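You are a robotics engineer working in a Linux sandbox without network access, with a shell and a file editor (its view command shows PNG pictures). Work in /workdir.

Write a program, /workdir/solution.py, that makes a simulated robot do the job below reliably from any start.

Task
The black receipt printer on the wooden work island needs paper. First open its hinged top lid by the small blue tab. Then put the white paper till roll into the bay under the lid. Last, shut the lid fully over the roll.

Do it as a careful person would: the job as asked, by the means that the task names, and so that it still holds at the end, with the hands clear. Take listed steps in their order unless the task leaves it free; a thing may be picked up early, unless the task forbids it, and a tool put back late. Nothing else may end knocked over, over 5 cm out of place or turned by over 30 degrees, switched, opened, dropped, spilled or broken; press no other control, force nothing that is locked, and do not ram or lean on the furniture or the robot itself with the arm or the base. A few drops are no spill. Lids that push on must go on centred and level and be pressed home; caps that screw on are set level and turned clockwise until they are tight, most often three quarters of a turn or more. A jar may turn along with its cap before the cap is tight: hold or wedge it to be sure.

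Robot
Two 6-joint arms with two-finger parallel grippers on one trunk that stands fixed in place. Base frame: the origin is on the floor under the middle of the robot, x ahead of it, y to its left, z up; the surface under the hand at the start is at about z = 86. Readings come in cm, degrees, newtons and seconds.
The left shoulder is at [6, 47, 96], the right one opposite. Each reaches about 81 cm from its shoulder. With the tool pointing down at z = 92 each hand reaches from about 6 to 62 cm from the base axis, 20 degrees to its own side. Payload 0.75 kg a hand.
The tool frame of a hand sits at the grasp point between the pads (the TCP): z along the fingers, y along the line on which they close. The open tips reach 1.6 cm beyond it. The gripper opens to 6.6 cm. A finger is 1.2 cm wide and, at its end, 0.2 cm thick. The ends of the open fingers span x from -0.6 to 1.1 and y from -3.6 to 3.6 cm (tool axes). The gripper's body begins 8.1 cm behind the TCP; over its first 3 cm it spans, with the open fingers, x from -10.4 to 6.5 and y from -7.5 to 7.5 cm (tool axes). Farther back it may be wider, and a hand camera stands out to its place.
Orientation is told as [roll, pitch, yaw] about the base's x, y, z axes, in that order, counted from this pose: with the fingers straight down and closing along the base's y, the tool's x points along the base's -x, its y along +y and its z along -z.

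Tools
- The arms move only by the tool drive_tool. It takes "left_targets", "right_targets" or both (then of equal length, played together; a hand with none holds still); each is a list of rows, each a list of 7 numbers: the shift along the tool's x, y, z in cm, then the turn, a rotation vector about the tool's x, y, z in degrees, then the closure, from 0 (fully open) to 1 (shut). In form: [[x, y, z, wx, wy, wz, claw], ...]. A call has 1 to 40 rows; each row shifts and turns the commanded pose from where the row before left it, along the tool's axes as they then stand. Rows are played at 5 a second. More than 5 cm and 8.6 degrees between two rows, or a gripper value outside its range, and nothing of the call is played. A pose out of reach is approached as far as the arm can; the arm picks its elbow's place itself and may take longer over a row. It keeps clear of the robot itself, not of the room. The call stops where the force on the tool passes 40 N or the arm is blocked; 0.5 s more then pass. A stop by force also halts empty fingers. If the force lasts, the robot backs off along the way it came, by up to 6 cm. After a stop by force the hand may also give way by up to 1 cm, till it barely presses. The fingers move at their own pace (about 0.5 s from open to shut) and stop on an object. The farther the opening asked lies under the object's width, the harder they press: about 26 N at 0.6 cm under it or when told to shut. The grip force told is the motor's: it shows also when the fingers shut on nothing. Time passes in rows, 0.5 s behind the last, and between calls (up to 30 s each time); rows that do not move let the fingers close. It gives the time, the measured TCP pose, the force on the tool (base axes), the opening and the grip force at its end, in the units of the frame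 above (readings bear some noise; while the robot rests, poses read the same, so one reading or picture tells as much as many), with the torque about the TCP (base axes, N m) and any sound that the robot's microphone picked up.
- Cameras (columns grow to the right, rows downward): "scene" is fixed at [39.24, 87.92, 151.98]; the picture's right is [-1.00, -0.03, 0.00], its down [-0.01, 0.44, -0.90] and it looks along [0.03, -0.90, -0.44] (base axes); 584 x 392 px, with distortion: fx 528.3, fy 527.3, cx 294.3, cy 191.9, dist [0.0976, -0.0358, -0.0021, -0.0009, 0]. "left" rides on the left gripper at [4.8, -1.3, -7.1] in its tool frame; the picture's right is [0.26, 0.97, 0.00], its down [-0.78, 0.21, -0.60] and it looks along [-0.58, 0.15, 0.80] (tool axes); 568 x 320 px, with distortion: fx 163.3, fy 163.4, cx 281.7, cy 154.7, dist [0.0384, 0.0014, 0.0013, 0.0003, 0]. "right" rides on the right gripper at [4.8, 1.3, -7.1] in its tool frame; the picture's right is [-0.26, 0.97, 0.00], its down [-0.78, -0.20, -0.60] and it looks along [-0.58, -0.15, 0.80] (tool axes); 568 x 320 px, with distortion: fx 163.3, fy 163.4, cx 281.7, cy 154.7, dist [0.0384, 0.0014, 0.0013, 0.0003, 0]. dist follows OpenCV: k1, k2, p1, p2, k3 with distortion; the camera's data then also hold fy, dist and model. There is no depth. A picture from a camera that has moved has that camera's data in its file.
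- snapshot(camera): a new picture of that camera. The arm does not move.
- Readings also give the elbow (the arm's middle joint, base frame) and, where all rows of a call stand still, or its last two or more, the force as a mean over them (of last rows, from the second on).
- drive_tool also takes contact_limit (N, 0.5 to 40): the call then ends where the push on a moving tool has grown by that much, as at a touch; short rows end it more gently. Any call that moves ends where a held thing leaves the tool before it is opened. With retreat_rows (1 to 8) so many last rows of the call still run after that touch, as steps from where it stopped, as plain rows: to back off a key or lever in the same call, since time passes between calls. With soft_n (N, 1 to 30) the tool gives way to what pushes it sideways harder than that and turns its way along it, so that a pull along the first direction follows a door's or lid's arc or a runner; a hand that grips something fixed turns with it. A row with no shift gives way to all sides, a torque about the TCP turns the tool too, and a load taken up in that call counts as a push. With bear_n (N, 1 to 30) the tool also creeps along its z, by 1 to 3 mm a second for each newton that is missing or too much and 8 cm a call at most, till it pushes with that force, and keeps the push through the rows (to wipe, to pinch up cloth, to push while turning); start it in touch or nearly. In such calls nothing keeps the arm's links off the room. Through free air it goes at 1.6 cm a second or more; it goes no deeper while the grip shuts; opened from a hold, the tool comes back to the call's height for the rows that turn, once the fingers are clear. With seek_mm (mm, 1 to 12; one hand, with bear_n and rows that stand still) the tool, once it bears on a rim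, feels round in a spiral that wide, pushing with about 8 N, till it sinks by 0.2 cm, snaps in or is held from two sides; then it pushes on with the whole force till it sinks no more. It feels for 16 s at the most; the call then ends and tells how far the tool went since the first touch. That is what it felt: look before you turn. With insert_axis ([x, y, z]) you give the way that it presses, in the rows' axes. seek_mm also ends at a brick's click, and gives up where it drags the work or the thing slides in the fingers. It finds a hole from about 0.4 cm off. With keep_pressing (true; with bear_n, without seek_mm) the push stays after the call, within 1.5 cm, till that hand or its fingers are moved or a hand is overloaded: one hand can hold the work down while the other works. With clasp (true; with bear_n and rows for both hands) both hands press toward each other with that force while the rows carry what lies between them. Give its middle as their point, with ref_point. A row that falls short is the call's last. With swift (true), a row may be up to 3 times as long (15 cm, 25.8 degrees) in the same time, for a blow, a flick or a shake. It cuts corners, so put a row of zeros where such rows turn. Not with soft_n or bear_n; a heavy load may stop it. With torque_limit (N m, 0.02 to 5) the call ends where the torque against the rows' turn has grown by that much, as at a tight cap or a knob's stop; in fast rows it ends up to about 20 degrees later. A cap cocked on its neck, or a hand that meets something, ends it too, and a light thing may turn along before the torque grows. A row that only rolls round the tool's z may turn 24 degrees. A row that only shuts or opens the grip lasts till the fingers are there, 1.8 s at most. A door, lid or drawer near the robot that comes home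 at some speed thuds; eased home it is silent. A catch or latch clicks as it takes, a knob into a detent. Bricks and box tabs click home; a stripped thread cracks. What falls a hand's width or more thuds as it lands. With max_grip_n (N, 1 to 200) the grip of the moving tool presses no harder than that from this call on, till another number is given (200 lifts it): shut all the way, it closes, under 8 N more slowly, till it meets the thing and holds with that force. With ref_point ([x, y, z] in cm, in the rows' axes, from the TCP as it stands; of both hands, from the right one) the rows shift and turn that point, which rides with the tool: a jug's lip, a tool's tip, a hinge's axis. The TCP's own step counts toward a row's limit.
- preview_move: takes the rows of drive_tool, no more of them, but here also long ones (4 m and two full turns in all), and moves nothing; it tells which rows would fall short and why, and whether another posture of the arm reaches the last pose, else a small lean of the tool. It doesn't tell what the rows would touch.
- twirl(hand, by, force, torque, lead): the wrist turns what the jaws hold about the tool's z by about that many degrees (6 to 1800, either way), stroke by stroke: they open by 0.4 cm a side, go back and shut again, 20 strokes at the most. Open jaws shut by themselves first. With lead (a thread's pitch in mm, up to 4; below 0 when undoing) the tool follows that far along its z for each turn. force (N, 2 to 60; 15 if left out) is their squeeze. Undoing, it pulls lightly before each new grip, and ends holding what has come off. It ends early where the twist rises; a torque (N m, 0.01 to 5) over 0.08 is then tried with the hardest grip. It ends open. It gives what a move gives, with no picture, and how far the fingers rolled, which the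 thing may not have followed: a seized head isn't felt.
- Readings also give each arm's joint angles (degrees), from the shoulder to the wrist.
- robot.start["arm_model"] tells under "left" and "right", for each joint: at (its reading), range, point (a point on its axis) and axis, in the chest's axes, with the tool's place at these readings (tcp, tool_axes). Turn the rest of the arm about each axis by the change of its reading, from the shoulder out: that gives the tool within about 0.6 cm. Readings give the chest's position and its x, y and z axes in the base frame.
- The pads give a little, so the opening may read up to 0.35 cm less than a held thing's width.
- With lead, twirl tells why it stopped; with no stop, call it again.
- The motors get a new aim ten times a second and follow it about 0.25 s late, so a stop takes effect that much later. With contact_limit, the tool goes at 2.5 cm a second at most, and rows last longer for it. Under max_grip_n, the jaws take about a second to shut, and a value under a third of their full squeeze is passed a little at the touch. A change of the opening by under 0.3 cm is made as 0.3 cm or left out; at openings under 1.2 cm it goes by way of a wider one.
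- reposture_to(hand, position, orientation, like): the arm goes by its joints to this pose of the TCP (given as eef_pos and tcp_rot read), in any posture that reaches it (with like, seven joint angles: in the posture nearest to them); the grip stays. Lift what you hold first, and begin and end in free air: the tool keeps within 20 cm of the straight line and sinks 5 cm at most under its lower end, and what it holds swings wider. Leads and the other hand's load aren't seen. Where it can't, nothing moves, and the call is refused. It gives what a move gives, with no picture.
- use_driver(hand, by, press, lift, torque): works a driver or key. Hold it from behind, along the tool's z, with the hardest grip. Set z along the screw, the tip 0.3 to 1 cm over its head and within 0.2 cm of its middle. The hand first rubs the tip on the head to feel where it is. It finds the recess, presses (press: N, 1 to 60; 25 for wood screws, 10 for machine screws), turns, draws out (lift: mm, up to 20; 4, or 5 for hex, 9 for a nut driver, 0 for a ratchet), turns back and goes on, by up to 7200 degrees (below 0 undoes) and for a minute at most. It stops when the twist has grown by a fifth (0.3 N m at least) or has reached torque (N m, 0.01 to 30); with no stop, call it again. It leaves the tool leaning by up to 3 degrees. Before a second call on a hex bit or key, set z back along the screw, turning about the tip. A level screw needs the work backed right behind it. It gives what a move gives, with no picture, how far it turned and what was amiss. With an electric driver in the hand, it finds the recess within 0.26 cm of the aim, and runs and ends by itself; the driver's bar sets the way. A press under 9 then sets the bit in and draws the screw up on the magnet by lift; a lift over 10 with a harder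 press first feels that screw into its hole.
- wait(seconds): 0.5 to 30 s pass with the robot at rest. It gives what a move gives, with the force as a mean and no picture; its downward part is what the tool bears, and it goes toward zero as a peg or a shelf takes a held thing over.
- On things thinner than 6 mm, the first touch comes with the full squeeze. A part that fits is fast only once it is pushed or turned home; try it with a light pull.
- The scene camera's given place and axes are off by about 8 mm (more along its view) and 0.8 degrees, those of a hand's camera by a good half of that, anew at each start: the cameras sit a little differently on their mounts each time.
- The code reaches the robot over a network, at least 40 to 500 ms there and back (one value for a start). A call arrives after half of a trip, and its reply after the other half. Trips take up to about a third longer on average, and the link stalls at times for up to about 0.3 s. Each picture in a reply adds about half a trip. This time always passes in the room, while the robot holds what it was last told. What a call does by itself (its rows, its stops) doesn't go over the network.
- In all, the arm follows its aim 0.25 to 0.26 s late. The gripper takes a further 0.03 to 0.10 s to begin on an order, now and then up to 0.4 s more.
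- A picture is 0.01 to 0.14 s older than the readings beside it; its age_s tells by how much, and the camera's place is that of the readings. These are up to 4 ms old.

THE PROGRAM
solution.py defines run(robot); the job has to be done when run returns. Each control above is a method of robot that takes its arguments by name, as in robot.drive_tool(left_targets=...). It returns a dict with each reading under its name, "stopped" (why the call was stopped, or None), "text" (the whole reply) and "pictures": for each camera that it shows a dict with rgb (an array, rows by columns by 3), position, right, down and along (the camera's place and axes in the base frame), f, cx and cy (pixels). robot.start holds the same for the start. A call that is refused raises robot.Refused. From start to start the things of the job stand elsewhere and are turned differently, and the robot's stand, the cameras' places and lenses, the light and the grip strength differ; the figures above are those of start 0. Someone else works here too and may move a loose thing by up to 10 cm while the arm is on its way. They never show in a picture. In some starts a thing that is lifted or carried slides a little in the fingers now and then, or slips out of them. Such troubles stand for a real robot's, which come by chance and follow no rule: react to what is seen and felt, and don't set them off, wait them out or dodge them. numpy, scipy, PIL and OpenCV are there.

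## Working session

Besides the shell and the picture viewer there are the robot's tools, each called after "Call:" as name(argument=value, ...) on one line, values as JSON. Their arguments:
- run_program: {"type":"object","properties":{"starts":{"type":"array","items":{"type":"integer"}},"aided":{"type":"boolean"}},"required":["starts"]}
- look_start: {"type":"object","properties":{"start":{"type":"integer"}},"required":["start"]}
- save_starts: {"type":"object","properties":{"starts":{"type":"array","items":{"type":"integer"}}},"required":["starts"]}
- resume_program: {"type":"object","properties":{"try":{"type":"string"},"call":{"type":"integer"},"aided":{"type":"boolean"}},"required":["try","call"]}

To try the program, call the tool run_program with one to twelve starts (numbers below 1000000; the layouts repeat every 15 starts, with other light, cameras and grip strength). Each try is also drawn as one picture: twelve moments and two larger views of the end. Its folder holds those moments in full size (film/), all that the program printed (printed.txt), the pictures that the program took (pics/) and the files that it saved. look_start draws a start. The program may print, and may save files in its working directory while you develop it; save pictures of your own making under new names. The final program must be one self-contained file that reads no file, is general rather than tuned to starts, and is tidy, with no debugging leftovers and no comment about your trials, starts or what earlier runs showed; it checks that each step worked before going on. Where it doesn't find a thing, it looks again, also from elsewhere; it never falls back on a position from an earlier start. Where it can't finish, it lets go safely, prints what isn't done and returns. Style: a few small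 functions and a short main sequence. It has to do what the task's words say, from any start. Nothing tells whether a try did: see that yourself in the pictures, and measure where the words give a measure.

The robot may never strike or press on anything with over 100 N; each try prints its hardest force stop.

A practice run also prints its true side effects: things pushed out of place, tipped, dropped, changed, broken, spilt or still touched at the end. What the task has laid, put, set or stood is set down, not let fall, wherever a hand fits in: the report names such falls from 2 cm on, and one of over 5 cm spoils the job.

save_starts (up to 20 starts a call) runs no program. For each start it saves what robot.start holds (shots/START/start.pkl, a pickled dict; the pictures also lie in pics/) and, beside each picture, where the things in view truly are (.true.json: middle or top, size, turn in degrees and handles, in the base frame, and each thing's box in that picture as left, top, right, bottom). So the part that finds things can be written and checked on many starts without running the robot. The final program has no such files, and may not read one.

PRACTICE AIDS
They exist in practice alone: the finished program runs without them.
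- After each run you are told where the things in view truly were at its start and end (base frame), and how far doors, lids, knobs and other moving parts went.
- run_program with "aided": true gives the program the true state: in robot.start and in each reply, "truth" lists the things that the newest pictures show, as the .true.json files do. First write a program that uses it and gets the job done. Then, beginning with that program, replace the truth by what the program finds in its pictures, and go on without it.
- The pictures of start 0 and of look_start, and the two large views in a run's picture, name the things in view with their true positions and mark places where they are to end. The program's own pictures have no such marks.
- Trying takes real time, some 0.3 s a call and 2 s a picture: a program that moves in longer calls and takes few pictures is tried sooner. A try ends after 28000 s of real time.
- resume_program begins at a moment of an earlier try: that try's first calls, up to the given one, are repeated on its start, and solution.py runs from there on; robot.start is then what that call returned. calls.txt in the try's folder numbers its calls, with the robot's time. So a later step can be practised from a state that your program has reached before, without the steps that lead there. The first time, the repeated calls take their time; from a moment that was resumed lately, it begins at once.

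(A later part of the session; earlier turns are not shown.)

View /workdir/tmp/z.png

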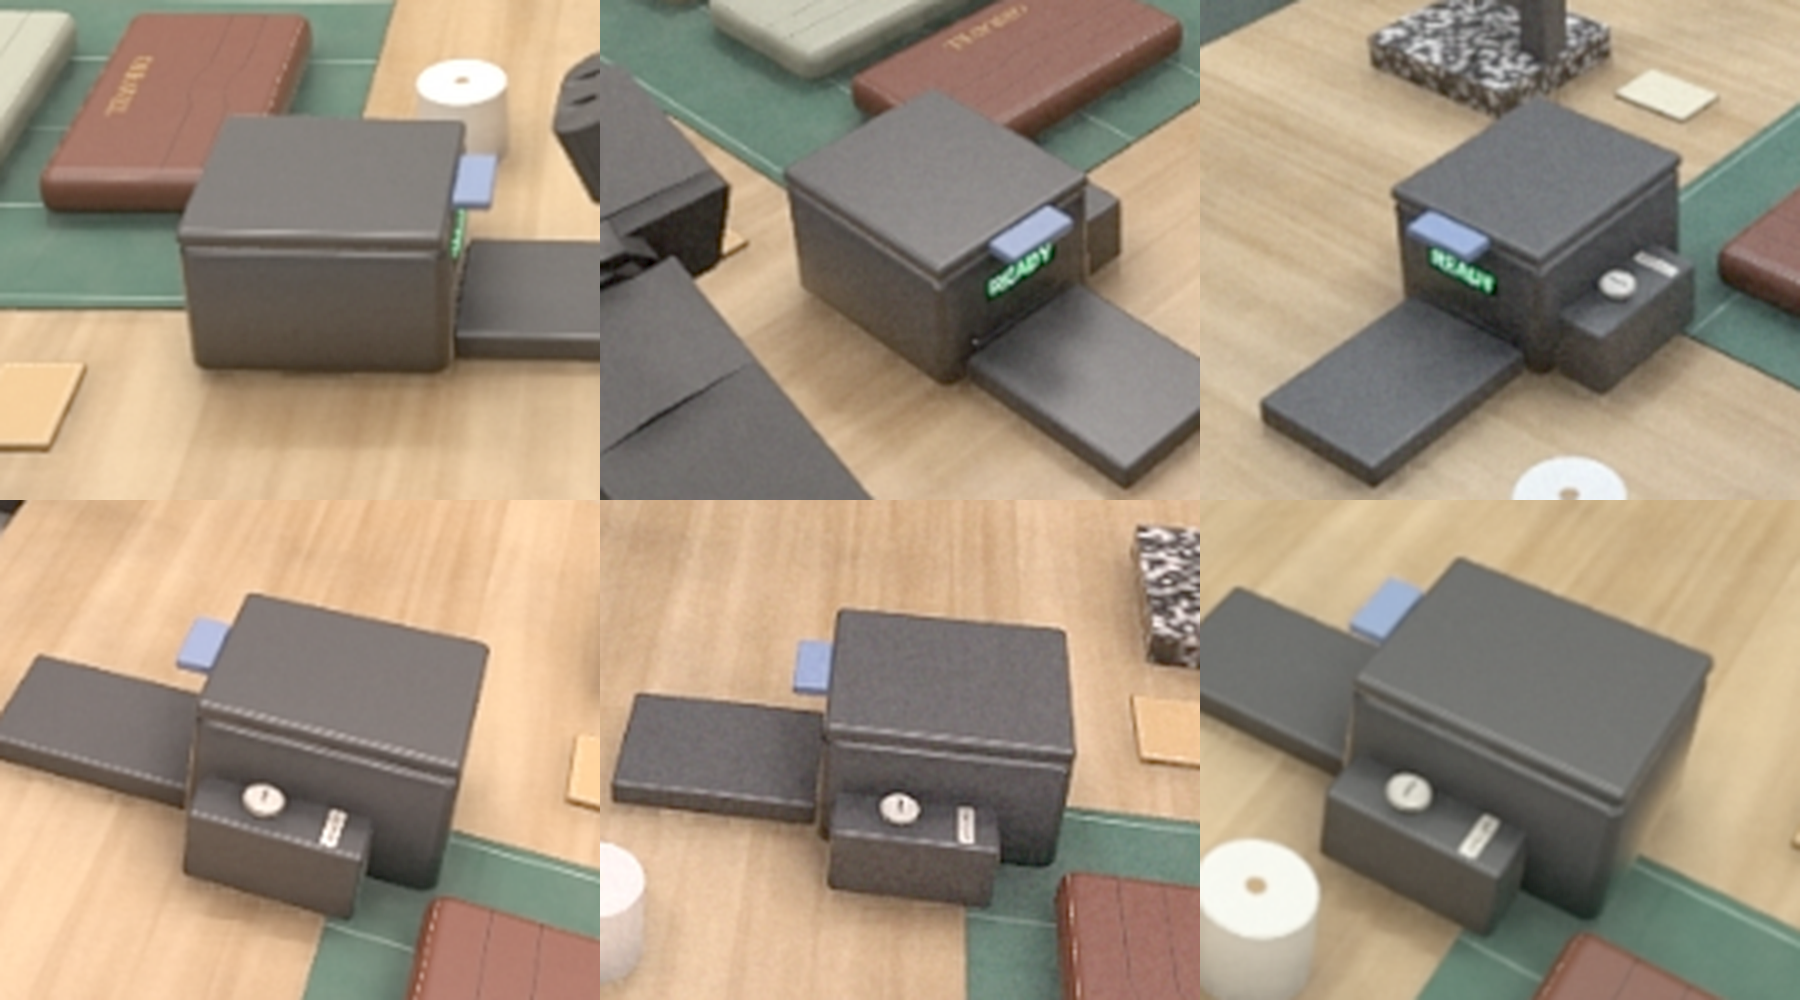

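```bash
mkdir -p /workdir/dev; cd /workdir; cat > dev/lib0.py <<'EOF'
import numpy as np, cv2, pickle
from scipy.spatial.transform import Rotation as Rot
np.set_printoptions(precision=2, suppress=True, linewidth=160)
DOWN = np.diag([-1.0, 1.0, -1.0])
def unit(v):
    v = np.asarray(v, float); return v / np.linalg.norm(v)
def rot(axis, deg):
    return Rot.from_rotvec(unit(axis) * np.radians(deg)).as_matrix()
def aim(azimuth, tilt, roll=0.0):
    return rot([0,0,1], azimuth) @ rot([0,1,0], -tilt) @ DOWN @ rot([0,0,1], roll)
def read_pose(reply, side):
    R = Rot.from_euler('xyz', reply[side + '_tcp_rot'], degrees=True).as_matrix() @ DOWN
    return np.array(reply[side + '_eef_pos'], float), R
def rv(R): return np.degrees(Rot.from_matrix(R).as_rotvec())
LOG=[]
class Hand:
    def __init__(s, robot, side):
        s.robot, s.side = robot, side
        s.last = robot.start
        s.p, s.R = read_pose(robot.start, side)
        s.claw = 0.0
    def rows(s, poses, step=3.0, turn=7.0):
        p, R = s.p, s.R; out = []
        for q, Q in poses:
            q=np.asarray(q,float)
            w = rv(R.T @ Q)
            n = max(1, int(np.ceil(max(np.linalg.norm(q - p) / step, np.linalg.norm(w) / turn))))
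            d = (q - p) / n
            for i in range(n):
                out.append([*map(float, R.T @ d), *map(float, w / n), s.claw])
                R = R @ Rot.from_rotvec(np.radians(w / n)).as_matrix()
            p, R = q, Q
        return out
    def go(s, poses, step=3.0, turn=7.0, hold=0, **kw):
        rows = s.rows(poses, step, turn) + [[0,0,0,0,0,0,s.claw]]*hold
        for i in range(0, len(rows), 40):
            r = s.robot.drive_tool(**{s.side + '_targets': rows[i:i+40]}, **kw)
            s.last = r
            if r['stopped']: break
        s.p, s.R = np.asarray(poses[-1][0], float), poses[-1][1]
        s.show()
        if r['stopped']:
            print('   STOP', r['text'][:300])
            s.p, s.R = read_pose(r, s.side)
        return r
    def grip(s, claw, **kw):
        s.claw = claw
        return s.go([(s.p, s.R)], hold=2, **kw)
    def show(s):
        r = s.last
        p, R = read_pose(r, s.side)
        print(s.side, 't', r['t'], 'cmd', s.p, 'err', p - s.p, 'rerr', rv(R @ s.R.T).round(1), 'F', r[s.side + '_wrist_force'], 'open', r[s.side + '_opening'], r[s.side + '_grasp_force'], 'q', r[s.side + '_joint angles'], 'pics', list(r.get('pictures', {})), {k:v for k,v in r.items() if 'sound' in k})
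        LOG.append({k:v for k,v in r.items()})
def truth(r): return {t['name']: t for t in r.get('truth', [])}
EOF
cat > dev/e1.py <<'EOF'
def run(robot):
    print(type(robot.start.get('truth')), robot.start.get('truth'))
    T = truth(robot.start)
    H = np.array(T['receipt printer lid']['pivot']); tab = np.array(T['receipt printer lid']['handles'][0])
    L = Hand(robot, 'left')
    r = L.go([(tab + [-10, 8, 14], aim(-35, 30))])
    print(r['text']); print(r.keys())
    L.go([(L.p, L.R)], hold=2)
    L.go([(L.p, L.R)], hold=2)
    robot.snapshot(camera='left')
    L.go([(tab + [-6, 5, 4], aim(-35, 50))])
    robot.snapshot(camera='left')
    L.go([(tab + [-5, 4, 0], aim(-35, 70))])
    robot.snapshot(camera='left')
    L.grip(1.0)
    robot.snapshot(camera='left')
    robot.snapshot(camera='scene')
EOF
cat dev/lib0.py dev/e1.py > solution.py
```

```text
(no output)
```

Call:
run_program(starts=[13], aided=true)

```text
start 13: the program ran to its end; ended at 11 s after 11 calls; force stops 0; side effects: none; picture: runs/002_start13/film.png
truly, at the start (base frame, cm): receipt printer lid middle [57.6, 5.9, 95.5], turned to -0.0 degrees (shut 0.0, open 95.0); till roll middle [38.1, -11.4, 88.8], turned 3.0 degrees
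truly, at the end (base frame, cm): receipt printer lid middle [57.6, 5.9, 95.5], turned to -0.0 degrees (shut 0.0, open 95.0); till roll middle [38.1, -11.4, 88.8], turned 3.0 degrees; receipt printer middle [51.2, 3.9, 90.4], turned -90.0 degrees; receipt print button middle [55.4, -2.7, 91.9], slid to -0.0 (shut 0.0, open 0.3); leather patch middle [74.0, 15.0, 86.3], turned 90.0 degrees; clutch bag middle [72.0, -15.0, 88.0], turned 90.0 degrees; leather patch middle [84.0, 15.0, 86.3], turned 90.0 degrees; stamp guide middle [80.0, 30.5, 91.0], turned 180.0 degrees; maker stamp middle [80.0, 32.0, 96.6], slid to -0.0 (shut 0.0, open 1.6)
truly, parts that move: receipt printer lid turns from 0 (shut) to 95 (open) degrees: -0 at the start, -0 to -0 on the way, -0 at the end; receipt print button slides from 0 (shut) to 3 (open) mm: -0 at the start, -0 to -0 on the way, -0 at the end; maker stamp slides from 0 (shut) to 16 (open) mm: -0 at the start, -0 to -0 on the way, -0 at the end
[{'name': 'receipt printer lid', 'centre': [57.6, 5.9, 95.5], 'handles': [[48.8, 5.9, 95.4]], 'moves': 'turns', 'axis': [0.0, 1.0, 0.0], 'pivot': [65.4, 5.9, 95.4], 'now': -0.0, 'shut_open': [0.0, 95.0]}, {'name': 'till roll', 'centre': [38.1, -11.4, 88.8], 'size': [6.2, 6.2, 5.7], 'yaw': 3.0, 'tilt': 0, 'foot_top_z': [86.0, 91.7]}]
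left t 3.1 cmd [ 38.8  13.9 109.4] err [-0.22  0.3  -0.16] rerr [0.8 0.1 0.2] F [-8.4, 8.5, -3.7] open 6.6 0.0 q [48.2, 1.4, 0.0, 87.1, -7.9, 63.2, 15.1] pics [] {}
t: 3.1
left_eef_pos: [38.58, 14.2, 109.24]
left_tcp_rot: [0.7, -29.4, -35.1]
left_wrist_force: [-8.4, 8.5, -3.7]
left_wrist_torque: [0.37, 0.27, 0.09]
left_opening: 6.6
left_grasp_force: 0.0
left_joint angles: [48.2, 1.4, 0.0, 87.1, -7.9, 63.2, 15.1]
left_elbow: [10.42, 41.99, 125.8]
right_eef_pos: [30.04, -47.08, 115.81]
right_tcp_rot: [-0.1, 0.4, -0.1]
right_wrist_force: [-2.0, 0.3, -1.6]
right_wrist_torque: [-0.04, -0.26, -0.01]
right_opening: 6.6
right_grasp_force: 0.1
right_joint angles: [-0.1, -19.2, 0.0, 90.7, -0.1, 108.9, -0.1]
right_elbow: [1.7, -46.98, 126.31]
left joints allow a turn about the tool's z of: [190.0, -160.0]
chest position: [0.01, -0.0, 95.99]
chest axes: [[1.0, 0.0, 0.0], [0.0, 1.0, 0.0], [0.0, 0.0, 1.0]]
dict_keys(['stopped', 'text', 't', 'left_eef_pos', 'left_tcp_rot', 'left_wrist_force', 'left_wrist_torque', 'left_opening', 'left_grasp_force', 'left_joint angles', 'left_elbow', 'right_eef_pos', 'right_tcp_rot', 'right_wrist_force', 'right_wrist_torque', 'right_opening', 'right_grasp_force', 'right_joint angles', 'right_elbow', "left joints allow a turn about the tool's z of", 'chest position', 'chest axes', 'truth', 'pictures'])
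left t 4.3 cmd [ 38.8  13.9 109.4] err [-0.21  0.24 -0.12] rerr [0.6 0.1 0.1] F [-7.0, 6.6, -2.8] open 6.6 0.2 q [48.2, 1.4, 0.0, 87.1, -7.8, 63.0, 15.1] pics [] {}
left t 5.5 cmd [ 38.8  13.9 109.4] err [-0.2   0.22 -0.11] rerr [0.6 0.1 0.1] F [-6.3, 6.5, -2.3] open 6.6 0.0 q [48.2, 1.4, 0.0, 87.0, -7.8, 63.0, 15.1] pics [] {}
left t 7.1 cmd [42.8 10.9 99.4] err [0.18 0.16 0.39] rerr [ 0.4 -0.3  0.5] F [1.5, -1.2, 6.6] open 6.6 0.2 q [48.4, 6.6, 0.0, 108.1, -34.6, 19.5, 41.6] pics [] {}
left t 8.9 cmd [43.8  9.9 95.4] err [0.17 0.19 0.36] rerr [0.  0.2 0.4] F [2.1, -1.2, 6.5] open 6.6 0.0 q [49.4, 14.2, 0.0, 120.1, -148.2, 27.0, 156.4] pics [] {}
left t 10.6 cmd [43.8  9.9 95.4] err [0.01 0.   0.22] rerr [ 0.2 -0.4 -0.4] F [0.3, -1.5, 6.5] open 0.0 17.9 q [49.4, 14.5, 0.0, 120.3, -150.3, 27.6, 157.7] pics [] {}
```

```bash
cd /workdir; ls runs/002_start13 runs/002_start13/pics runs/002_start13/film; cat runs/002_start13/calls.txt | cut -c1-200
cat > dev/mont.py <<'EOF'
import sys
from PIL import Image
def mont(files, out='/workdir/tmp/m.png', cols=2, scale=1.0, gamma=0.75):
    ims=[Image.open(f).convert('RGB') for f in files]
    ims=[i.resize((int(i.width*scale),int(i.height*scale)),Image.LANCZOS).point(lambda v:255*(v/255)**gamma) for i in ims]
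    w=max(i.width for i in ims); rows=[ims[k:k+cols] for k in range(0,len(ims),cols)]
    hs=[max(i.height for i in r) for r in rows]
    W=Image.new('RGB',(w*cols,sum(hs))); y=0
    for r,h in zip(rows,hs):
        for k,i in enumerate(r): W.paste(i,(w*k,y))
        y+=h
    W.save(out)
if __name__=='__main__':
    mont(sys.argv[3:],cols=int(sys.argv[1]),scale=float(sys.argv[2]))
EOF
python3 dev/mont.py 2 1.3 $(ls runs/002_start13/pics/*left.png | tail -4) $(ls runs/002_start13/pics/*scene.png | tail -1)
```

```text
runs/002_start13:
calls.txt
film
film.png
pics
printed.txt
solution.py

runs/002_start13/film:
00_0s.png
01_0s.png
02_5s.png
03_5s.png
04_5s.png
05_11s.png
06_11s.png
07_11s.png
08_11s.png
09_11s.png
10_11s.png
11_11s.png

runs/002_start13/pics:
000_left.json
000_left.png
000_right.json
000_right.png
000_scene.json
000_scene.png
005_left.json
005_left.png
007_left.json
007_left.png
009_left.json
009_left.png
012_left.json
012_left.png
013_scene.json
013_scene.png
1 3.1 s drive_tool
2 4.3 s drive_tool
3 5.5 s drive_tool
4 5.6 s snapshot
5 7.1 s drive_tool
6 7.2 s snapshot
7 8.9 s drive_tool
8 9.0 s snapshot
9 10.6 s drive_tool
10 10.7 s snapshot
11 10.8 s snapshot
```

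View /workdir/tmp/m.png

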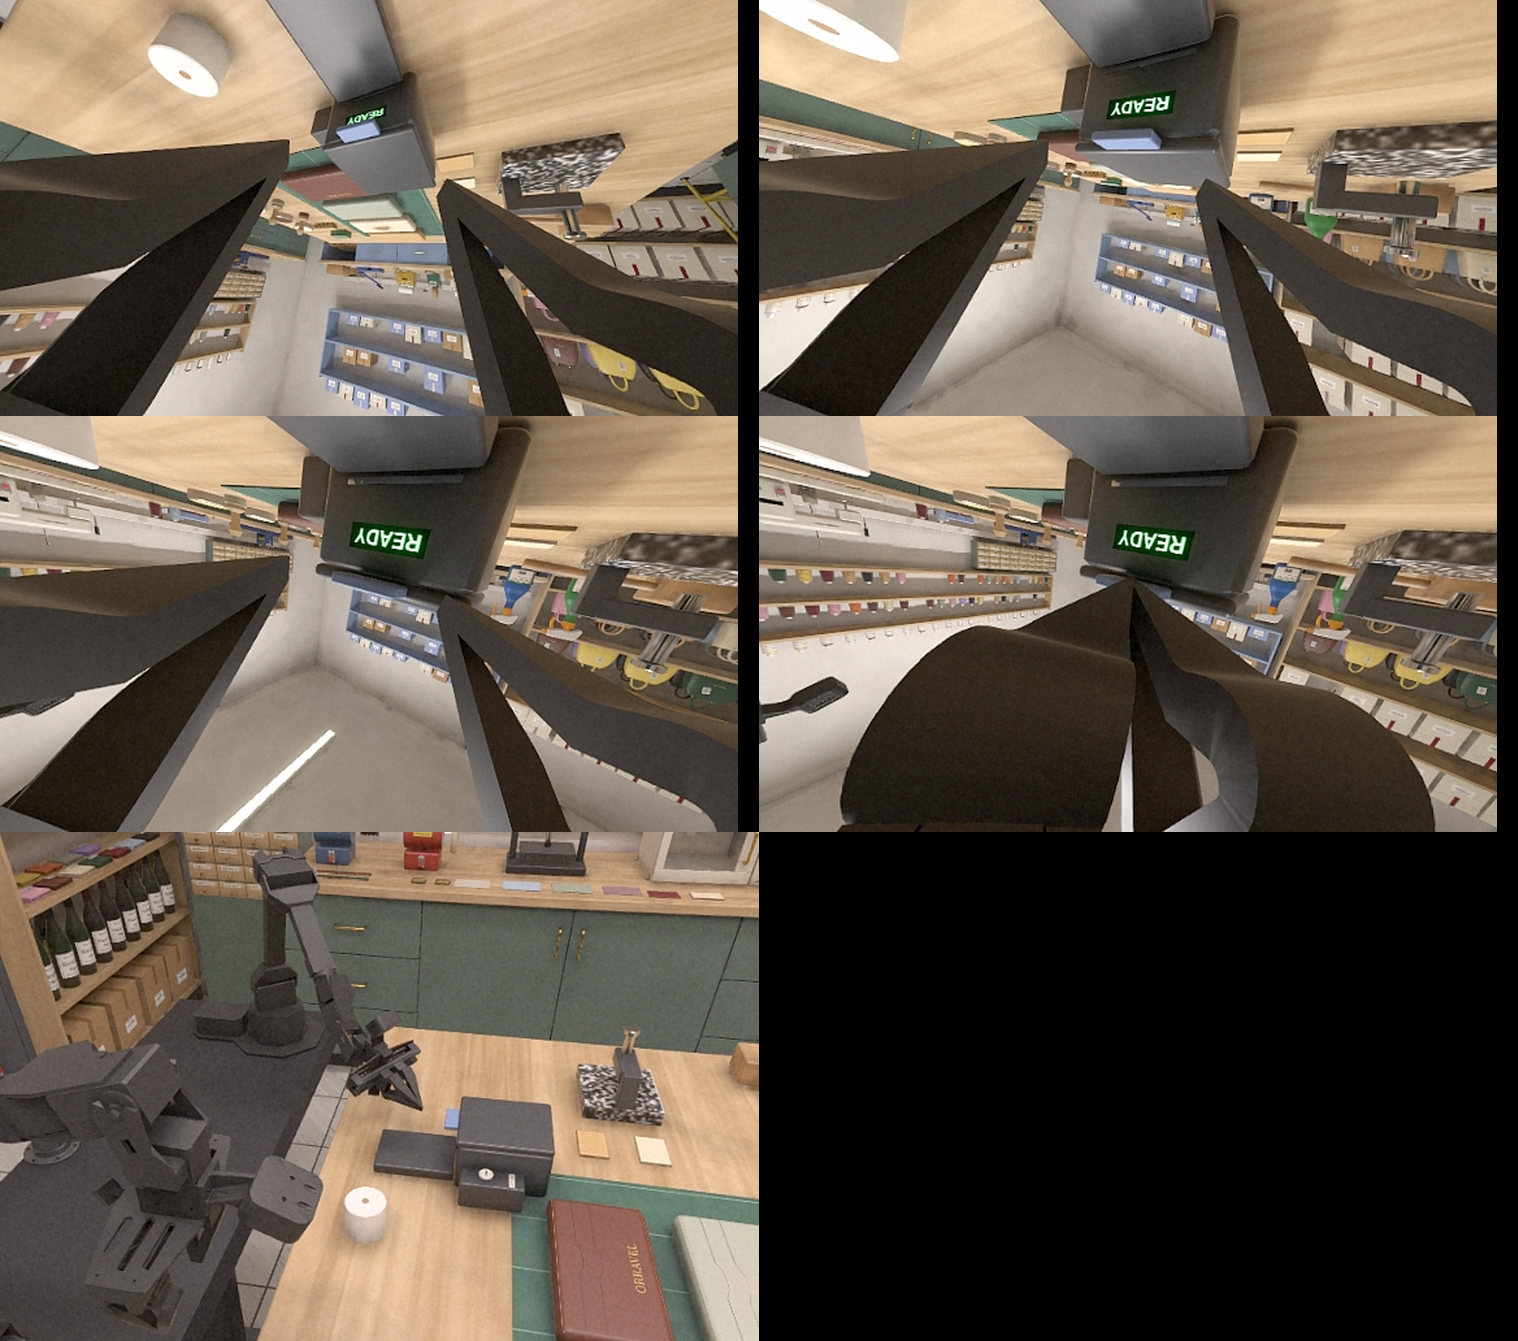

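```bash
cd /workdir; cat > dev/viz.py <<'EOF'
import numpy as np, cv2, json
from PIL import Image
np.set_printoptions(precision=2, suppress=True, linewidth=160)
def load(path):
    c=json.load(open(path.replace('.png','.json')))
    c={k:(np.array(v,float) if isinstance(v,list) else v) for k,v in c.items()}
    c['rgb']=np.array(Image.open(path).convert('RGB')); return c
def axes(c):
    M=np.array([c['right'],c['down'],c['along']]); u,_,v=np.linalg.svd(M); return u@v
def proj(c,P):
    X=(np.atleast_2d(P)-c['position'])@axes(c).T
    K=np.array([[c['f'],0,c['cx']],[0,c['fy'],c['cy']],[0,0,1]])
    return cv2.projectPoints(X.astype(float),np.zeros(3),np.zeros(3),K,np.array(c['dist'],float))[0][:,0]
def box(lo,hi):
    E=[]
    for a in range(3):
        for i in (0,1):
            for j in (0,1):
                p=np.zeros(3);q=np.zeros(3);b,c=(a+1)%3,(a+2)%3
                p[a],q[a]=lo[a],hi[a];p[b]=q[b]=(lo,hi)[i][b];p[c]=q[c]=(lo,hi)[j][c];E.append((p,q))
    return E
def canvas(c,s=3,gamma=0.65):
    return cv2.resize((255*(c['rgb']/255)**gamma).astype(np.uint8),None,fx=s,fy=s,interpolation=cv2.INTER_CUBIC)
def draw(im,c,E,s=3,col=(255,0,0)):
    for p,q in E:
        u=(proj(c,np.linspace(p,q,12))+0.5)*s-0.5
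        cv2.polylines(im,[np.int32(u*16)],False,col,1,cv2.LINE_AA,4)
    return im
EOF
python3 - <<'EOF'
import sys; sys.path.insert(0,'dev')
from viz import *
H=np.array([65.4,5.9,95.4])
E=box([-15.4,-6.5,-0.4],[0,6.5,0.4])+box([-17.8,-2.5,-0.35],[-15.4,2.5,0.35])+box([-15.4,-6.5,-9.4],[0,6.5,-0.5])
E=[(p+H,q+H) for p,q in E]
out=[]
for n in ['005','007','009']:
    c=load(f'runs/002_start13/pics/{n}_left.png')
    im=draw(canvas(c,4),c,E,4)
    out.append(im[:760,800:1700])
Image.fromarray(np.hstack(out[:2])).save('tmp/m.png')
EOF
```

```text
(no output)
```

View /workdir/tmp/m.png

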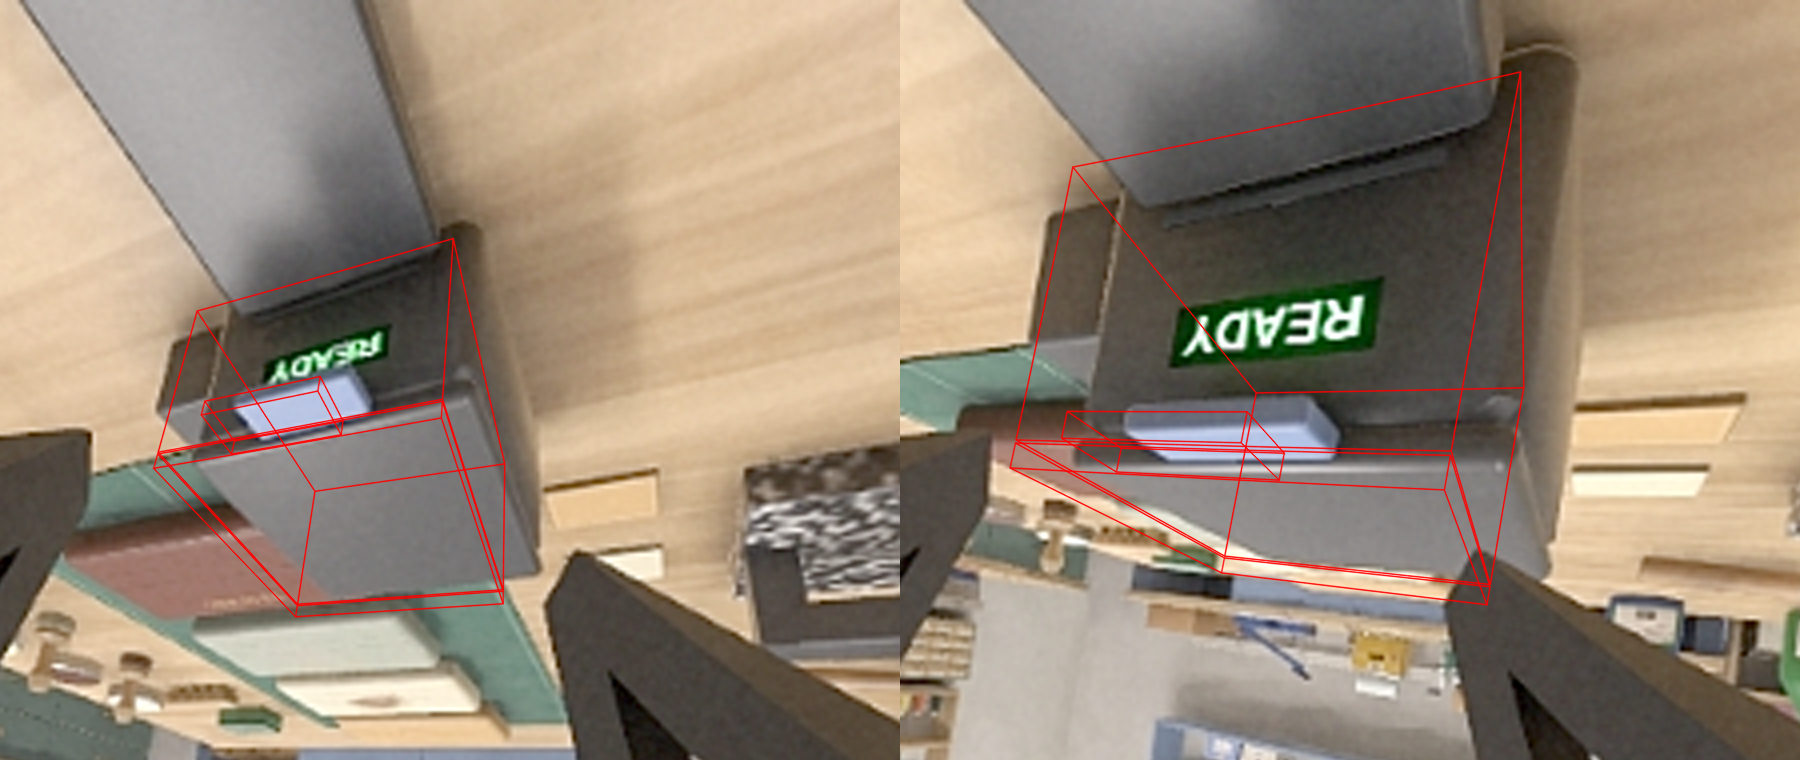

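```bash
cd /workdir; cat > dev/e2.py <<'EOF'
def az_of(p, side='left'):
    s = np.array([6, 47 if side == 'left' else -47]); d = np.asarray(p)[:2] - s
    return np.degrees(np.arctan2(d[1], d[0]))
def lid(r): 
    t = truth(r).get('receipt printer lid'); return t and t['now']
def run(robot):
    T = truth(robot.start)
    H = np.array(T['receipt printer lid']['pivot'])
    L = Hand(robot, 'left'); L.claw = 1.0
    def tip_pose(a, r, h, tilt, y=1.5):
        a = np.radians(a)
        tip = H + r*np.array([-np.cos(a), 0, np.sin(a)]) + h*np.array([np.sin(a), 0, np.cos(a)]) + [0, y, 0]
        R = aim(az_of(tip), tilt)
        return tip - 1.6*R[:, 2], R
    L.go([tip_pose(0, 24, 8, 50)])
    L.go([tip_pose(0, 20, -2.6, 65)])
    robot.snapshot(camera='left')
    L.go([tip_pose(0, 16.2, -2.6, 65)], step=1, contact_limit=8)
    robot.snapshot(camera='left')
    for a in [5, 8, 11, 15, 25, 35]:
        L.go([tip_pose(a, 16.2, -2.0, 65)], step=0.6)
        print('lid', a, lid(robot.snapshot(camera='scene')))
    L.go([tip_pose(25, 16.2, -2.0, 65)], step=0.6)
    print('lid back', lid(robot.snapshot(camera='scene')))
    for a, h, tilt in [(35,-1.8,65),(45, -1.5, 68), (55, -1.2, 72), (65, -1.0, 76), (75, -0.8, 82), (85, -0.6, 88), (93, -0.5, 92)]:
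        L.go([tip_pose(a, 16.4, h, tilt)], step=0.8)
        print('lid', a, lid(robot.snapshot(camera='scene')))
    robot.snapshot(camera='left')
    L.go([tip_pose(75, 16.4, -0.5, 80)], step=0.8)
    print('lid', lid(robot.snapshot(camera='scene')))
    L.claw = 0
    p = H + [-14, 4, 10]
    L.go([(p, aim(az_of(p), 20))])
    robot.snapshot(camera='left')
    p = H + [-10, 2, 6]
    L.go([(p, aim(az_of(p), 25))])
    robot.snapshot(camera='left')
    print('lid', lid(robot.snapshot(camera='scene')))
EOF
cat dev/lib0.py dev/e2.py > solution.py
```

```text
(no output)
```

Call:
run_program(starts=[13], aided=true)

```text
start 13: the program ran to its end; ended at 34 s after 41 calls; force stops 0; side effects: none; picture: runs/003_start13/film.png
truly, at the start (base frame, cm): receipt printer lid middle [57.6, 5.9, 95.5], turned to -0.0 degrees (shut 0.0, open 95.0); till roll middle [38.1, -11.4, 88.8], turned 3.0 degrees
truly, at the end (base frame, cm): receipt printer lid middle [57.6, 5.9, 95.5], turned to -0.0 degrees (shut 0.0, open 95.0); till roll middle [38.1, -11.4, 88.8], turned 3.0 degrees; receipt printer middle [51.2, 3.9, 90.4], turned -90.0 degrees; receipt print button middle [55.4, -2.7, 91.9], slid to -0.0 (shut 0.0, open 0.3); leather patch middle [74.0, 15.0, 86.3], turned 90.0 degrees; clutch bag middle [72.0, -15.0, 88.0], turned 90.0 degrees; leather patch middle [84.0, 15.0, 86.3], turned 90.0 degrees; maker stamp middle [80.0, 32.0, 96.6], slid to -0.0 (shut 0.0, open 1.6); stamp guide middle [80.0, 30.5, 91.0], turned 180.0 degrees; suede clutch middle [90.0, -15.0, 88.0], turned 90.0 degrees
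truly, parts that move: receipt printer lid turns from 0 (shut) to 95 (open) degrees: -0 at the start, -0 to -0 on the way, -0 at the end; receipt print button slides from 0 (shut) to 3 (open) mm: -0 at the start, -0 to -0 on the way, -0 at the end; maker stamp slides from 0 (shut) to 16 (open) mm: -0 at the start, -0 to -0 on the way, -0 at the end
0.5] F [-0.4, -1.5, -10.8] open 0.0 17.9 q [42.8, 17.0, 0.0, 108.0, -0.9, -8.2, 0.7] pics [] {}
lid 15 -0.0
left t 13.4 cmd [ 48.8    8.37 101.11] err [-0.39 -0.01 -1.68] rerr [ 1.3  1.2 -0.5] F [-0.4, -0.8, -10.4] open 0.0 17.8 q [42.3, 15.1, 0.0, 104.9, -2.4, -3.2, 2.1] pics [] {}
lid 25 -0.0
left t 15.1 cmd [ 49.89   8.36 103.73] err [-0.32 -0.1  -1.73] rerr [ 1.4  1.4 -0.3] F [0.4, 0.2, -9.1] open 0.0 17.7 q [41.6, 14.4, 0.0, 100.2, 0.1, 2.5, -0.3] pics [] {}
lid 35 -0.0
left t 16.8 cmd [ 48.8    8.37 101.11] err [-0.01  0.07 -0.39] rerr [ 0.6  0.7 -0. ] F [9.0, -8.6, 0.3] open 0.0 17.7 q [42.0, 14.3, 0.0, 103.8, -2.0, -2.1, 2.0] pics [] {}
lid back -0.0
left t 18.3 cmd [ 49.85   8.36 104.01] err [-0.33 -0.09 -1.71] rerr [ 1.3  1.5 -0.2] F [1.1, -0.7, -9.4] open 0.0 18.4 q [41.7, 14.1, 0.0, 100.0, -0.1, 2.9, 0.1] pics [] {}
lid 35 -0.0
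left t 19.9 cmd [ 51.61   8.36 106.54] err [-0.34 -0.07 -1.25] rerr [ 0.9  1.2 -0.3] F [-2.7, 1.7, -8.1] open 0.0 18.1 q [40.5, 14.1, 0.0, 96.2, 3.4, 3.3, -3.4] pics [] {}
lid 45 -0.0
left t 21.4 cmd [ 53.83   8.36 108.64] err [-0.63  0.11  0.41] rerr [ 0.1  0.3 -0.3] F [-11.3, 9.8, -2.1] open 0.0 18.2 q [39.2, 14.2, 0.0, 91.8, 0.0, 2.4, 0.0] pics [] {}
lid 55 -0.0
left t 22.9 cmd [ 56.33   8.35 110.23] err [-0.66  0.08  0.33] rerr [ 0.2  0.2 -0.3] F [-13.2, 9.7, -1.4] open 0.0 17.8 q [37.8, 17.0, 0.0, 87.4, 0.1, 0.0, -0.2] pics [] {}
lid 65 -0.0
left t 24.5 cmd [ 59.1    8.33 111.26] err [-0.57  0.11  0.31] rerr [ 0.1  0.3 -0.3] F [-13.5, 9.5, -1.1] open 0.0 18.1 q [36.2, 21.1, 0.0, 83.2, -1.8, -5.9, 1.8] pics [] {}
lid 75 -0.0
left t 26.2 cmd [ 62.06   8.31 111.74] err [-0.48  0.1   0.27] rerr [ 0.1  0.5 -0.3] F [-14.8, 9.6, -1.1] open 0.0 18.0 q [34.7, 26.3, 0.0, 77.9, -0.9, -11.7, 1.1] pics [] {}
lid 85 -0.0
left t 27.7 cmd [ 64.43   8.28 111.75] err [-0.54 -0.05  0.4 ] rerr [-0.1  0.5 -0.2] F [-17.0, 10.6, -0.7] open 0.0 18.3 q [33.9, 31.0, 0.0, 72.7, 0.7, -15.2, -0.3] pics [] {}
lid 93 -0.0
left t 29.9 cmd [ 59.4    8.32 111.39] err [ 0.27 -0.19 -1.62] rerr [0.5 1.  0. ] F [18.2, -11.3, -2.1] open 0.0 18.2 q [35.9, 23.9, 0.0, 80.4, 0.5, -3.2, -0.4] pics [] {}
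lid -0.0
left t 32.5 cmd [ 51.4   9.9 105.4] err [-0.21  0.15  0.58] rerr [-0.4 -0.3  0. ] F [-21.4, 17.6, -11.2] open 6.57 0.1 q [39.3, 35.9, 0.0, 38.8, 0.1, 84.7, 0.0] pics [] {}
left t 33.6 cmd [ 55.4   7.9 101.4] err [-0.57  0.09  0.52] rerr [ 0.1  0.3 -0.3] F [-22.4, 18.2, -7.4] open 6.57 0.0 q [38.6, 42.9, 0.0, 35.2, 0.1, 77.2, -0.1] pics [] {}
lid -0.0
```

```bash
cd /workdir; head -16 runs/003_start13/printed.txt | cut -c1-200; ls runs/003_start13/pics/*.png | head -12 | xargs -n1 basename | tr '\n' ' '; python3 - <<'EOF'
import glob
from PIL import Image
fs=sorted(glob.glob('runs/003_start13/pics/*.png'))[3:]
l=[f for f in fs if 'left' in f]; s=[f for f in fs if 'scene' in f]
W=Image.new('RGB',(1500,900))
for k,f in enumerate(l[:2]): W.paste(Image.open(f).crop((160,0,460,200)).resize((750,500),Image.LANCZOS),(750*k,0))
for k,f in enumerate([s[0],s[2],s[4]]): W.paste(Image.open(f).crop((260,140,420,270)).resize((500,400),Image.LANCZOS),(500*k,500))
W.point(lambda v:255*(v/255)**.7).save('tmp/m.png')
EOF
```

```text
left t 3.4 cmd [ 40.58   8.31 104.43] err [-0.16  0.51 -0.28] rerr [1.1 0.2 0.1] F [-9.5, 9.5, -1.7] open 0.0 18.1 q [48.1, 3.0, 0.0, 103.2, -0.9, 24.8, 0.3] pics [] {}
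left t 4.8 cmd [44.38  8.43 93.48] err [-0.01 -0.09  0.4 ] rerr [ 0.4  0.  -0.3] F [1.6, -2.4, 6.2] open 0.0 17.8 q [45.2, 17.1, 0.0, 116.0, -0.5, -17.7, 0.1] pics [] {}
left t 6.1 cmd [48.13  8.38 93.48] err [-3.39  0.1  -0.18] rerr [ 0.4  0.1 -2.5] F [7.4, -6.2, -0.2] open 0.0 17.3 q [44.8, 18.1, 0.0, 115.8, -0.5, -18.4, 0.1] pics [] {}
   STOP t: 6.1
left_eef_pos: [44.74, 8.48, 93.3]
left_tcp_rot: [0.5, -64.6, -45.5]
left_wrist_force: [7.4, -6.2, -0.2]
left_wrist_torque: [0.35, 0.35, -0.05]
left_opening: 0.0
left_grasp_force: 17.3
left_joint angles: [44.8, 18.1, 0.0, 115.8, -0.5, -18.4, 0.1]
left_elbow: [16.6, 36.51, 122.68]
right_eef_pos
left t 8.3 cmd [48.02  8.38 95.5 ] err [-0.55  0.03  0.08] rerr [ 0.1  0.  -0.4] F [-8.7, 7.5, -1.3] open 0.0 18.2 q [42.9, 18.1, 0.0, 110.1, -0.2, -13.0, 0.1] pics [] {}
lid 5 -0.0
left t 9.4 cmd [48.01  8.38 96.35] err [-0.6  -0.02 -0.82] rerr [ 0.8  0.8 -0.4] F [-3.7, 3.3, -7.6] open 0.0 18.5 q [43.0, 18.1, 0.0, 109.6, -0.2, -11.7, 0.1] pics [] {}
000_left.png 000_right.png 000_scene.png 003_left.png 006_left.png 008_scene.png 010_scene.png 012_scene.png 014_scene.png 016_scene.png 018_scene.png 020_scene.png 
```

View /workdir/tmp/m.png

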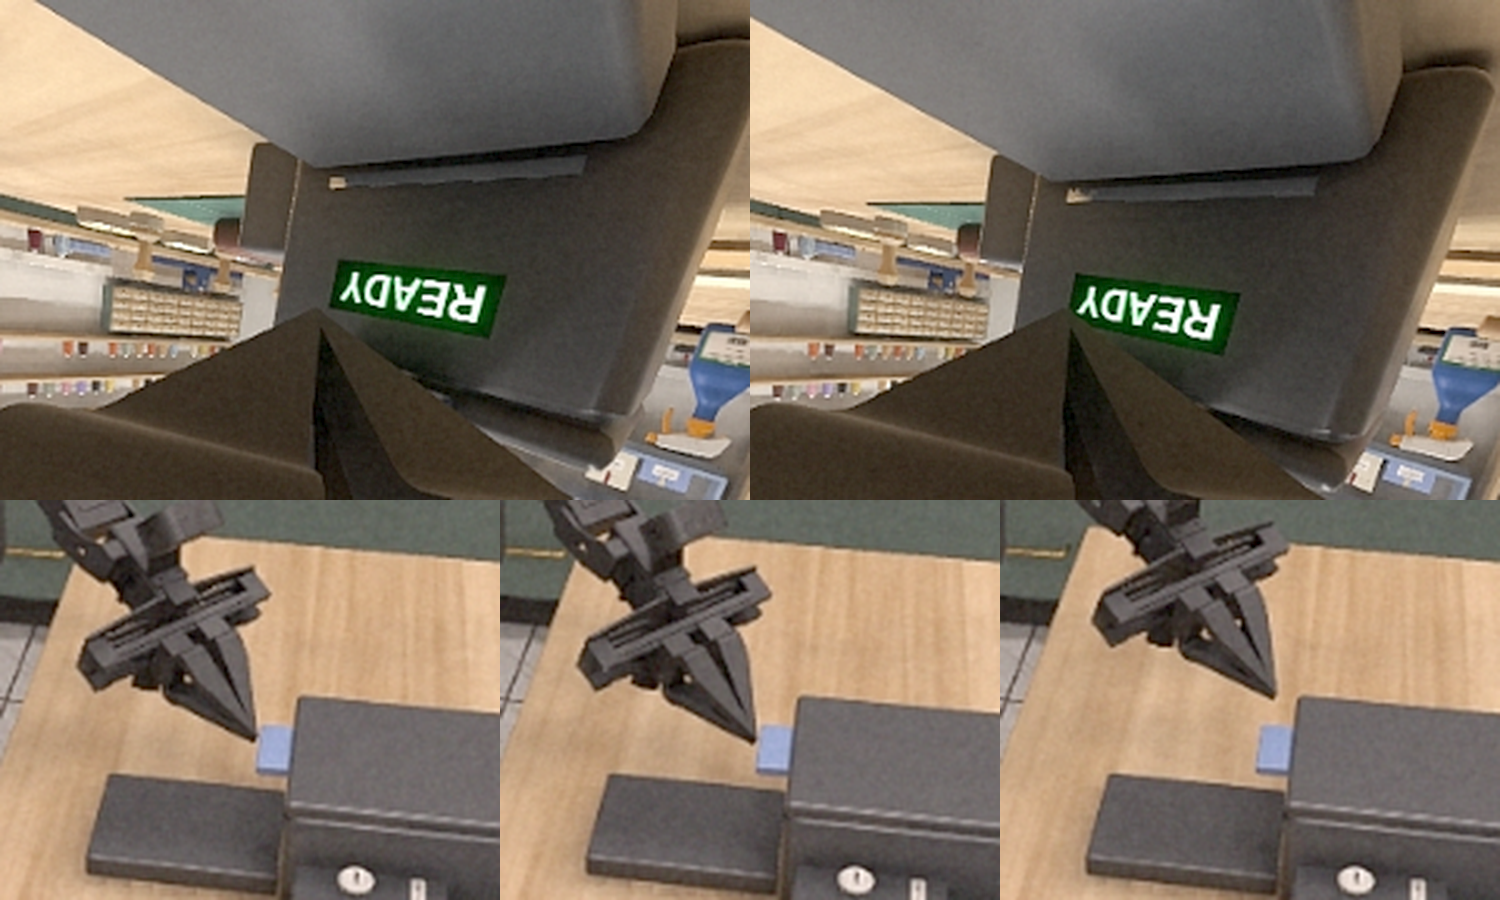

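```bash
cd /workdir; cat >> dev/lib0.py <<'EOF'
def az_of(p, side='left'):
    s = np.array([6, 47 if side == 'left' else -47]); d = np.asarray(p)[:2] - s
    return np.degrees(np.arctan2(d[1], d[0]))
def lid(r): 
    t = truth(r).get('receipt printer lid'); return t and t['now']
def settle(h, p, R, n=2, tol=0.25):
    for i in range(n):
        q, Q = read_pose(h.last, h.side)
        if np.linalg.norm(q - p) < tol: break
        h.go([(h.p + p - q, R @ Q.T @ h.R)])
EOF
cat > dev/e2.py <<'EOF'
def run(robot):
    T = truth(robot.start)
    H = np.array(T['receipt printer lid']['pivot'])
    L = Hand(robot, 'left'); L.claw = 1.0
    def tip_pose(a, r, h, tilt, y=1.5):
        a = np.radians(a)
        tip = H + r*np.array([-np.cos(a), 0, np.sin(a)]) + h*np.array([np.sin(a), 0, np.cos(a)]) + [0, y, 0]
        R = aim(az_of(tip), tilt)
        return tip - 1.6*R[:, 2], R
    L.go([tip_pose(0, 24, 8, 50)])
    L.go([tip_pose(0, 20, -2.8, 65)])
    L.go([tip_pose(0, 15.4, -2.8, 65)], step=1)
    robot.snapshot(camera='left')
    for a in [8, 11, 14, 18, 25, 35]:
        L.go([tip_pose(a, 15.6, -2.0, 65)], step=0.6)
        print('lid', a, lid(robot.snapshot(camera='scene')))
    L.go([tip_pose(20, 15.6, -2.0, 65)], step=0.6)
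    print('lid back', lid(robot.snapshot(camera='scene')))
    for a, h, tilt in [(35,-1.8,65),(45, -1.5, 68), (55, -1.2, 72), (65, -1.0, 76), (75, -0.8, 82), (85, -0.6, 88), (95, -0.3, 92)]:
        L.go([tip_pose(a, 16.0, h, tilt)], step=0.8)
        print('lid', a, lid(robot.snapshot(camera='scene')))
    robot.snapshot(camera='left')
    L.go([tip_pose(75, 16.4, -0.5, 80)], step=0.8)
    print('lid', lid(robot.snapshot(camera='scene')))
    L.claw = 0
    p = H + [-14, 4, 10]
    L.go([(p, aim(az_of(p), 20))])
    robot.snapshot(camera='left')
    p = H + [-10, 2, 6]
    L.go([(p, aim(az_of(p), 25))])
    robot.snapshot(camera='left')
    print('lid', lid(robot.snapshot(camera='scene')))
EOF
cat dev/lib0.py dev/e2.py > solution.py
```

```text
(no output)
```

Call:
run_program(starts=[13], aided=true)

```text
start 13: the program ran to its end; ended at 35 s after 40 calls; force stops 0; side effects: none; picture: runs/004_start13/film.png
truly, at the start (base frame, cm): receipt printer lid middle [57.6, 5.9, 95.5], turned to -0.0 degrees (shut 0.0, open 95.0); till roll middle [38.1, -11.4, 88.8], turned 3.0 degrees
truly, at the end (base frame, cm): receipt printer lid middle [58.0, 5.2, 95.5], turned to -0.0 degrees (shut 0.0, open 95.0); till roll middle [38.1, -11.4, 88.8], turned 3.0 degrees; receipt printer middle [51.7, 3.1, 90.4], turned -89.0 degrees; receipt print button middle [56.1, -3.4, 91.9], slid to -0.0 (shut 0.0, open 0.3); leather patch middle [74.0, 15.0, 86.3], turned 90.0 degrees; clutch bag middle [72.0, -15.0, 88.0], turned 90.0 degrees; leather patch middle [84.0, 15.0, 86.3], turned 90.0 degrees; maker stamp middle [80.0, 32.0, 96.6], slid to -0.0 (shut 0.0, open 1.6); stamp guide middle [80.0, 30.5, 91.0], turned 180.0 degrees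; suede clutch middle [90.0, -15.0, 88.0], turned 90.0 degrees
truly, parts that move: receipt printer lid turns from 0 (shut) to 95 (open) degrees: -0 at the start, -0 to 0.1 on the way, -0 at the end; receipt print button slides from 0 (shut) to 3 (open) mm: -0 at the start, -0 to -0 on the way, -0 at the end; maker stamp slides from 0 (shut) to 16 (open) mm: -0 at the start, -0 to -0 on the way, -0 at the end
 -0.3] F [-1.6, 0.1, -19.3] open 0.0 18.0 q [42.1, 19.5, 0.0, 106.7, 0.2, -6.0, -0.8] pics [] {}
lid 18 0.1
left t 13.4 cmd [ 49.33   8.37 100.86] err [-0.45  0.16 -4.35] rerr [ 3.7  3.6 -0.6] F [-1.4, 2.5, -17.7] open 0.0 18.0 q [41.8, 18.2, 0.0, 104.2, -4.6, -2.2, 4.0] pics [] {}
lid 25 0.1
left t 15.2 cmd [ 50.38   8.35 103.39] err [-0.11 -0.1  -2.53] rerr [ 2.   1.8 -0.2] F [0.5, 0.8, -9.6] open 0.0 18.1 q [41.2, 16.2, 0.0, 99.4, -2.0, 2.2, 1.6] pics [] {}
lid 35 -0.0
left t 17.3 cmd [48.98  8.37 99.53] err [ 0.21  0.09 -0.31] rerr [ 0.9  0.3 -0. ] F [5.4, -5.4, 4.2] open 0.0 17.2 q [41.7, 16.1, 0.0, 104.4, -0.7, -4.8, 0.2] pics [] {}
lid back -0.0
left t 19.2 cmd [ 50.17   8.35 103.78] err [-0.02 -0.13 -2.64] rerr [ 1.9  1.7 -0.3] F [1.0, -0.4, -9.7] open 0.0 17.7 q [41.3, 15.9, 0.0, 99.5, -1.7, 2.3, 1.3] pics [] {}
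lid 35 -0.0
left t 20.7 cmd [ 51.89   8.36 106.25] err [-0.05 -0.11 -2.26] rerr [ 1.8  1.8 -0.2] F [-1.6, 0.6, -7.0] open 0.0 17.8 q [40.2, 15.8, 0.0, 95.6, 0.1, 3.1, -0.3] pics [] {}
lid 45 -0.0
left t 22.2 cmd [ 54.05   8.35 108.31] err [-0.23 -0.   -0.39] rerr [ 0.8  0.4 -0.3] F [-12.3, 9.5, -0.9] open 0.0 17.7 q [38.9, 15.8, 0.0, 91.4, 2.0, 1.6, -2.4] pics [] {}
lid 55 -0.0
left t 23.8 cmd [ 56.5    8.34 109.87] err [-0.26 -0.03 -0.53] rerr [ 0.9  0.6 -0.2] F [-13.9, 10.1, -1.3] open 0.0 18.3 q [37.6, 18.6, 0.0, 86.9, -0.9, -0.4, 0.4] pics [] {}
lid 65 -0.0
left t 25.3 cmd [ 59.2    8.33 110.87] err [-0.23 -0.1  -0.56] rerr [ 1.   0.6 -0.2] F [-13.1, 10.5, -1.2] open 0.0 17.9 q [36.2, 22.5, 0.0, 82.8, -0.3, -6.2, -0.2] pics [] {}
lid 75 -0.0
left t 26.8 cmd [ 62.09   8.31 111.34] err [-0.15 -0.06 -0.58] rerr [ 1.1  0.9 -0.1] F [-15.4, 9.9, -0.8] open 0.0 18.6 q [34.7, 27.6, 0.0, 77.7, -0.1, -11.8, -0.3] pics [] {}
lid 85 -0.0
left t 28.4 cmd [ 65.16   8.28 111.31] err [-0.13 -0.24 -0.6 ] rerr [0.8 0.8 0. ] F [-16.4, 11.4, -0.9] open 0.0 18.1 q [33.5, 33.8, 0.0, 70.1, 0.8, -14.7, -1.0] pics [] {}
lid 95 -0.0
left t 30.8 cmd [ 59.4    8.32 111.39] err [ 0.65 -0.33 -2.47] rerr [1.4 1.6 0. ] F [17.2, -12.1, -2.3] open 0.0 17.8 q [35.8, 25.1, 0.0, 79.5, -0.1, -2.5, -0.1] pics [] {}
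lid -0.0
left t 33.3 cmd [ 51.4   9.9 105.4] err [ 0.14  0.1  -0.18] rerr [ 0.4 -0.3  0.1] F [-22.4, 18.6, -11.0] open 6.57 0.0 q [39.2, 37.2, 0.0, 37.9, -0.4, 85.0, -0.1] pics [] {}
left t 34.5 cmd [ 55.4   7.9 101.4] err [-0.24  0.04 -0.34] rerr [ 1.   0.7 -0.2] F [-23.0, 16.6, -7.1] open 6.57 0.2 q [38.6, 45.1, 0.0, 32.6, -0.3, 78.6, -0.1] pics [] {}
lid -0.0
```

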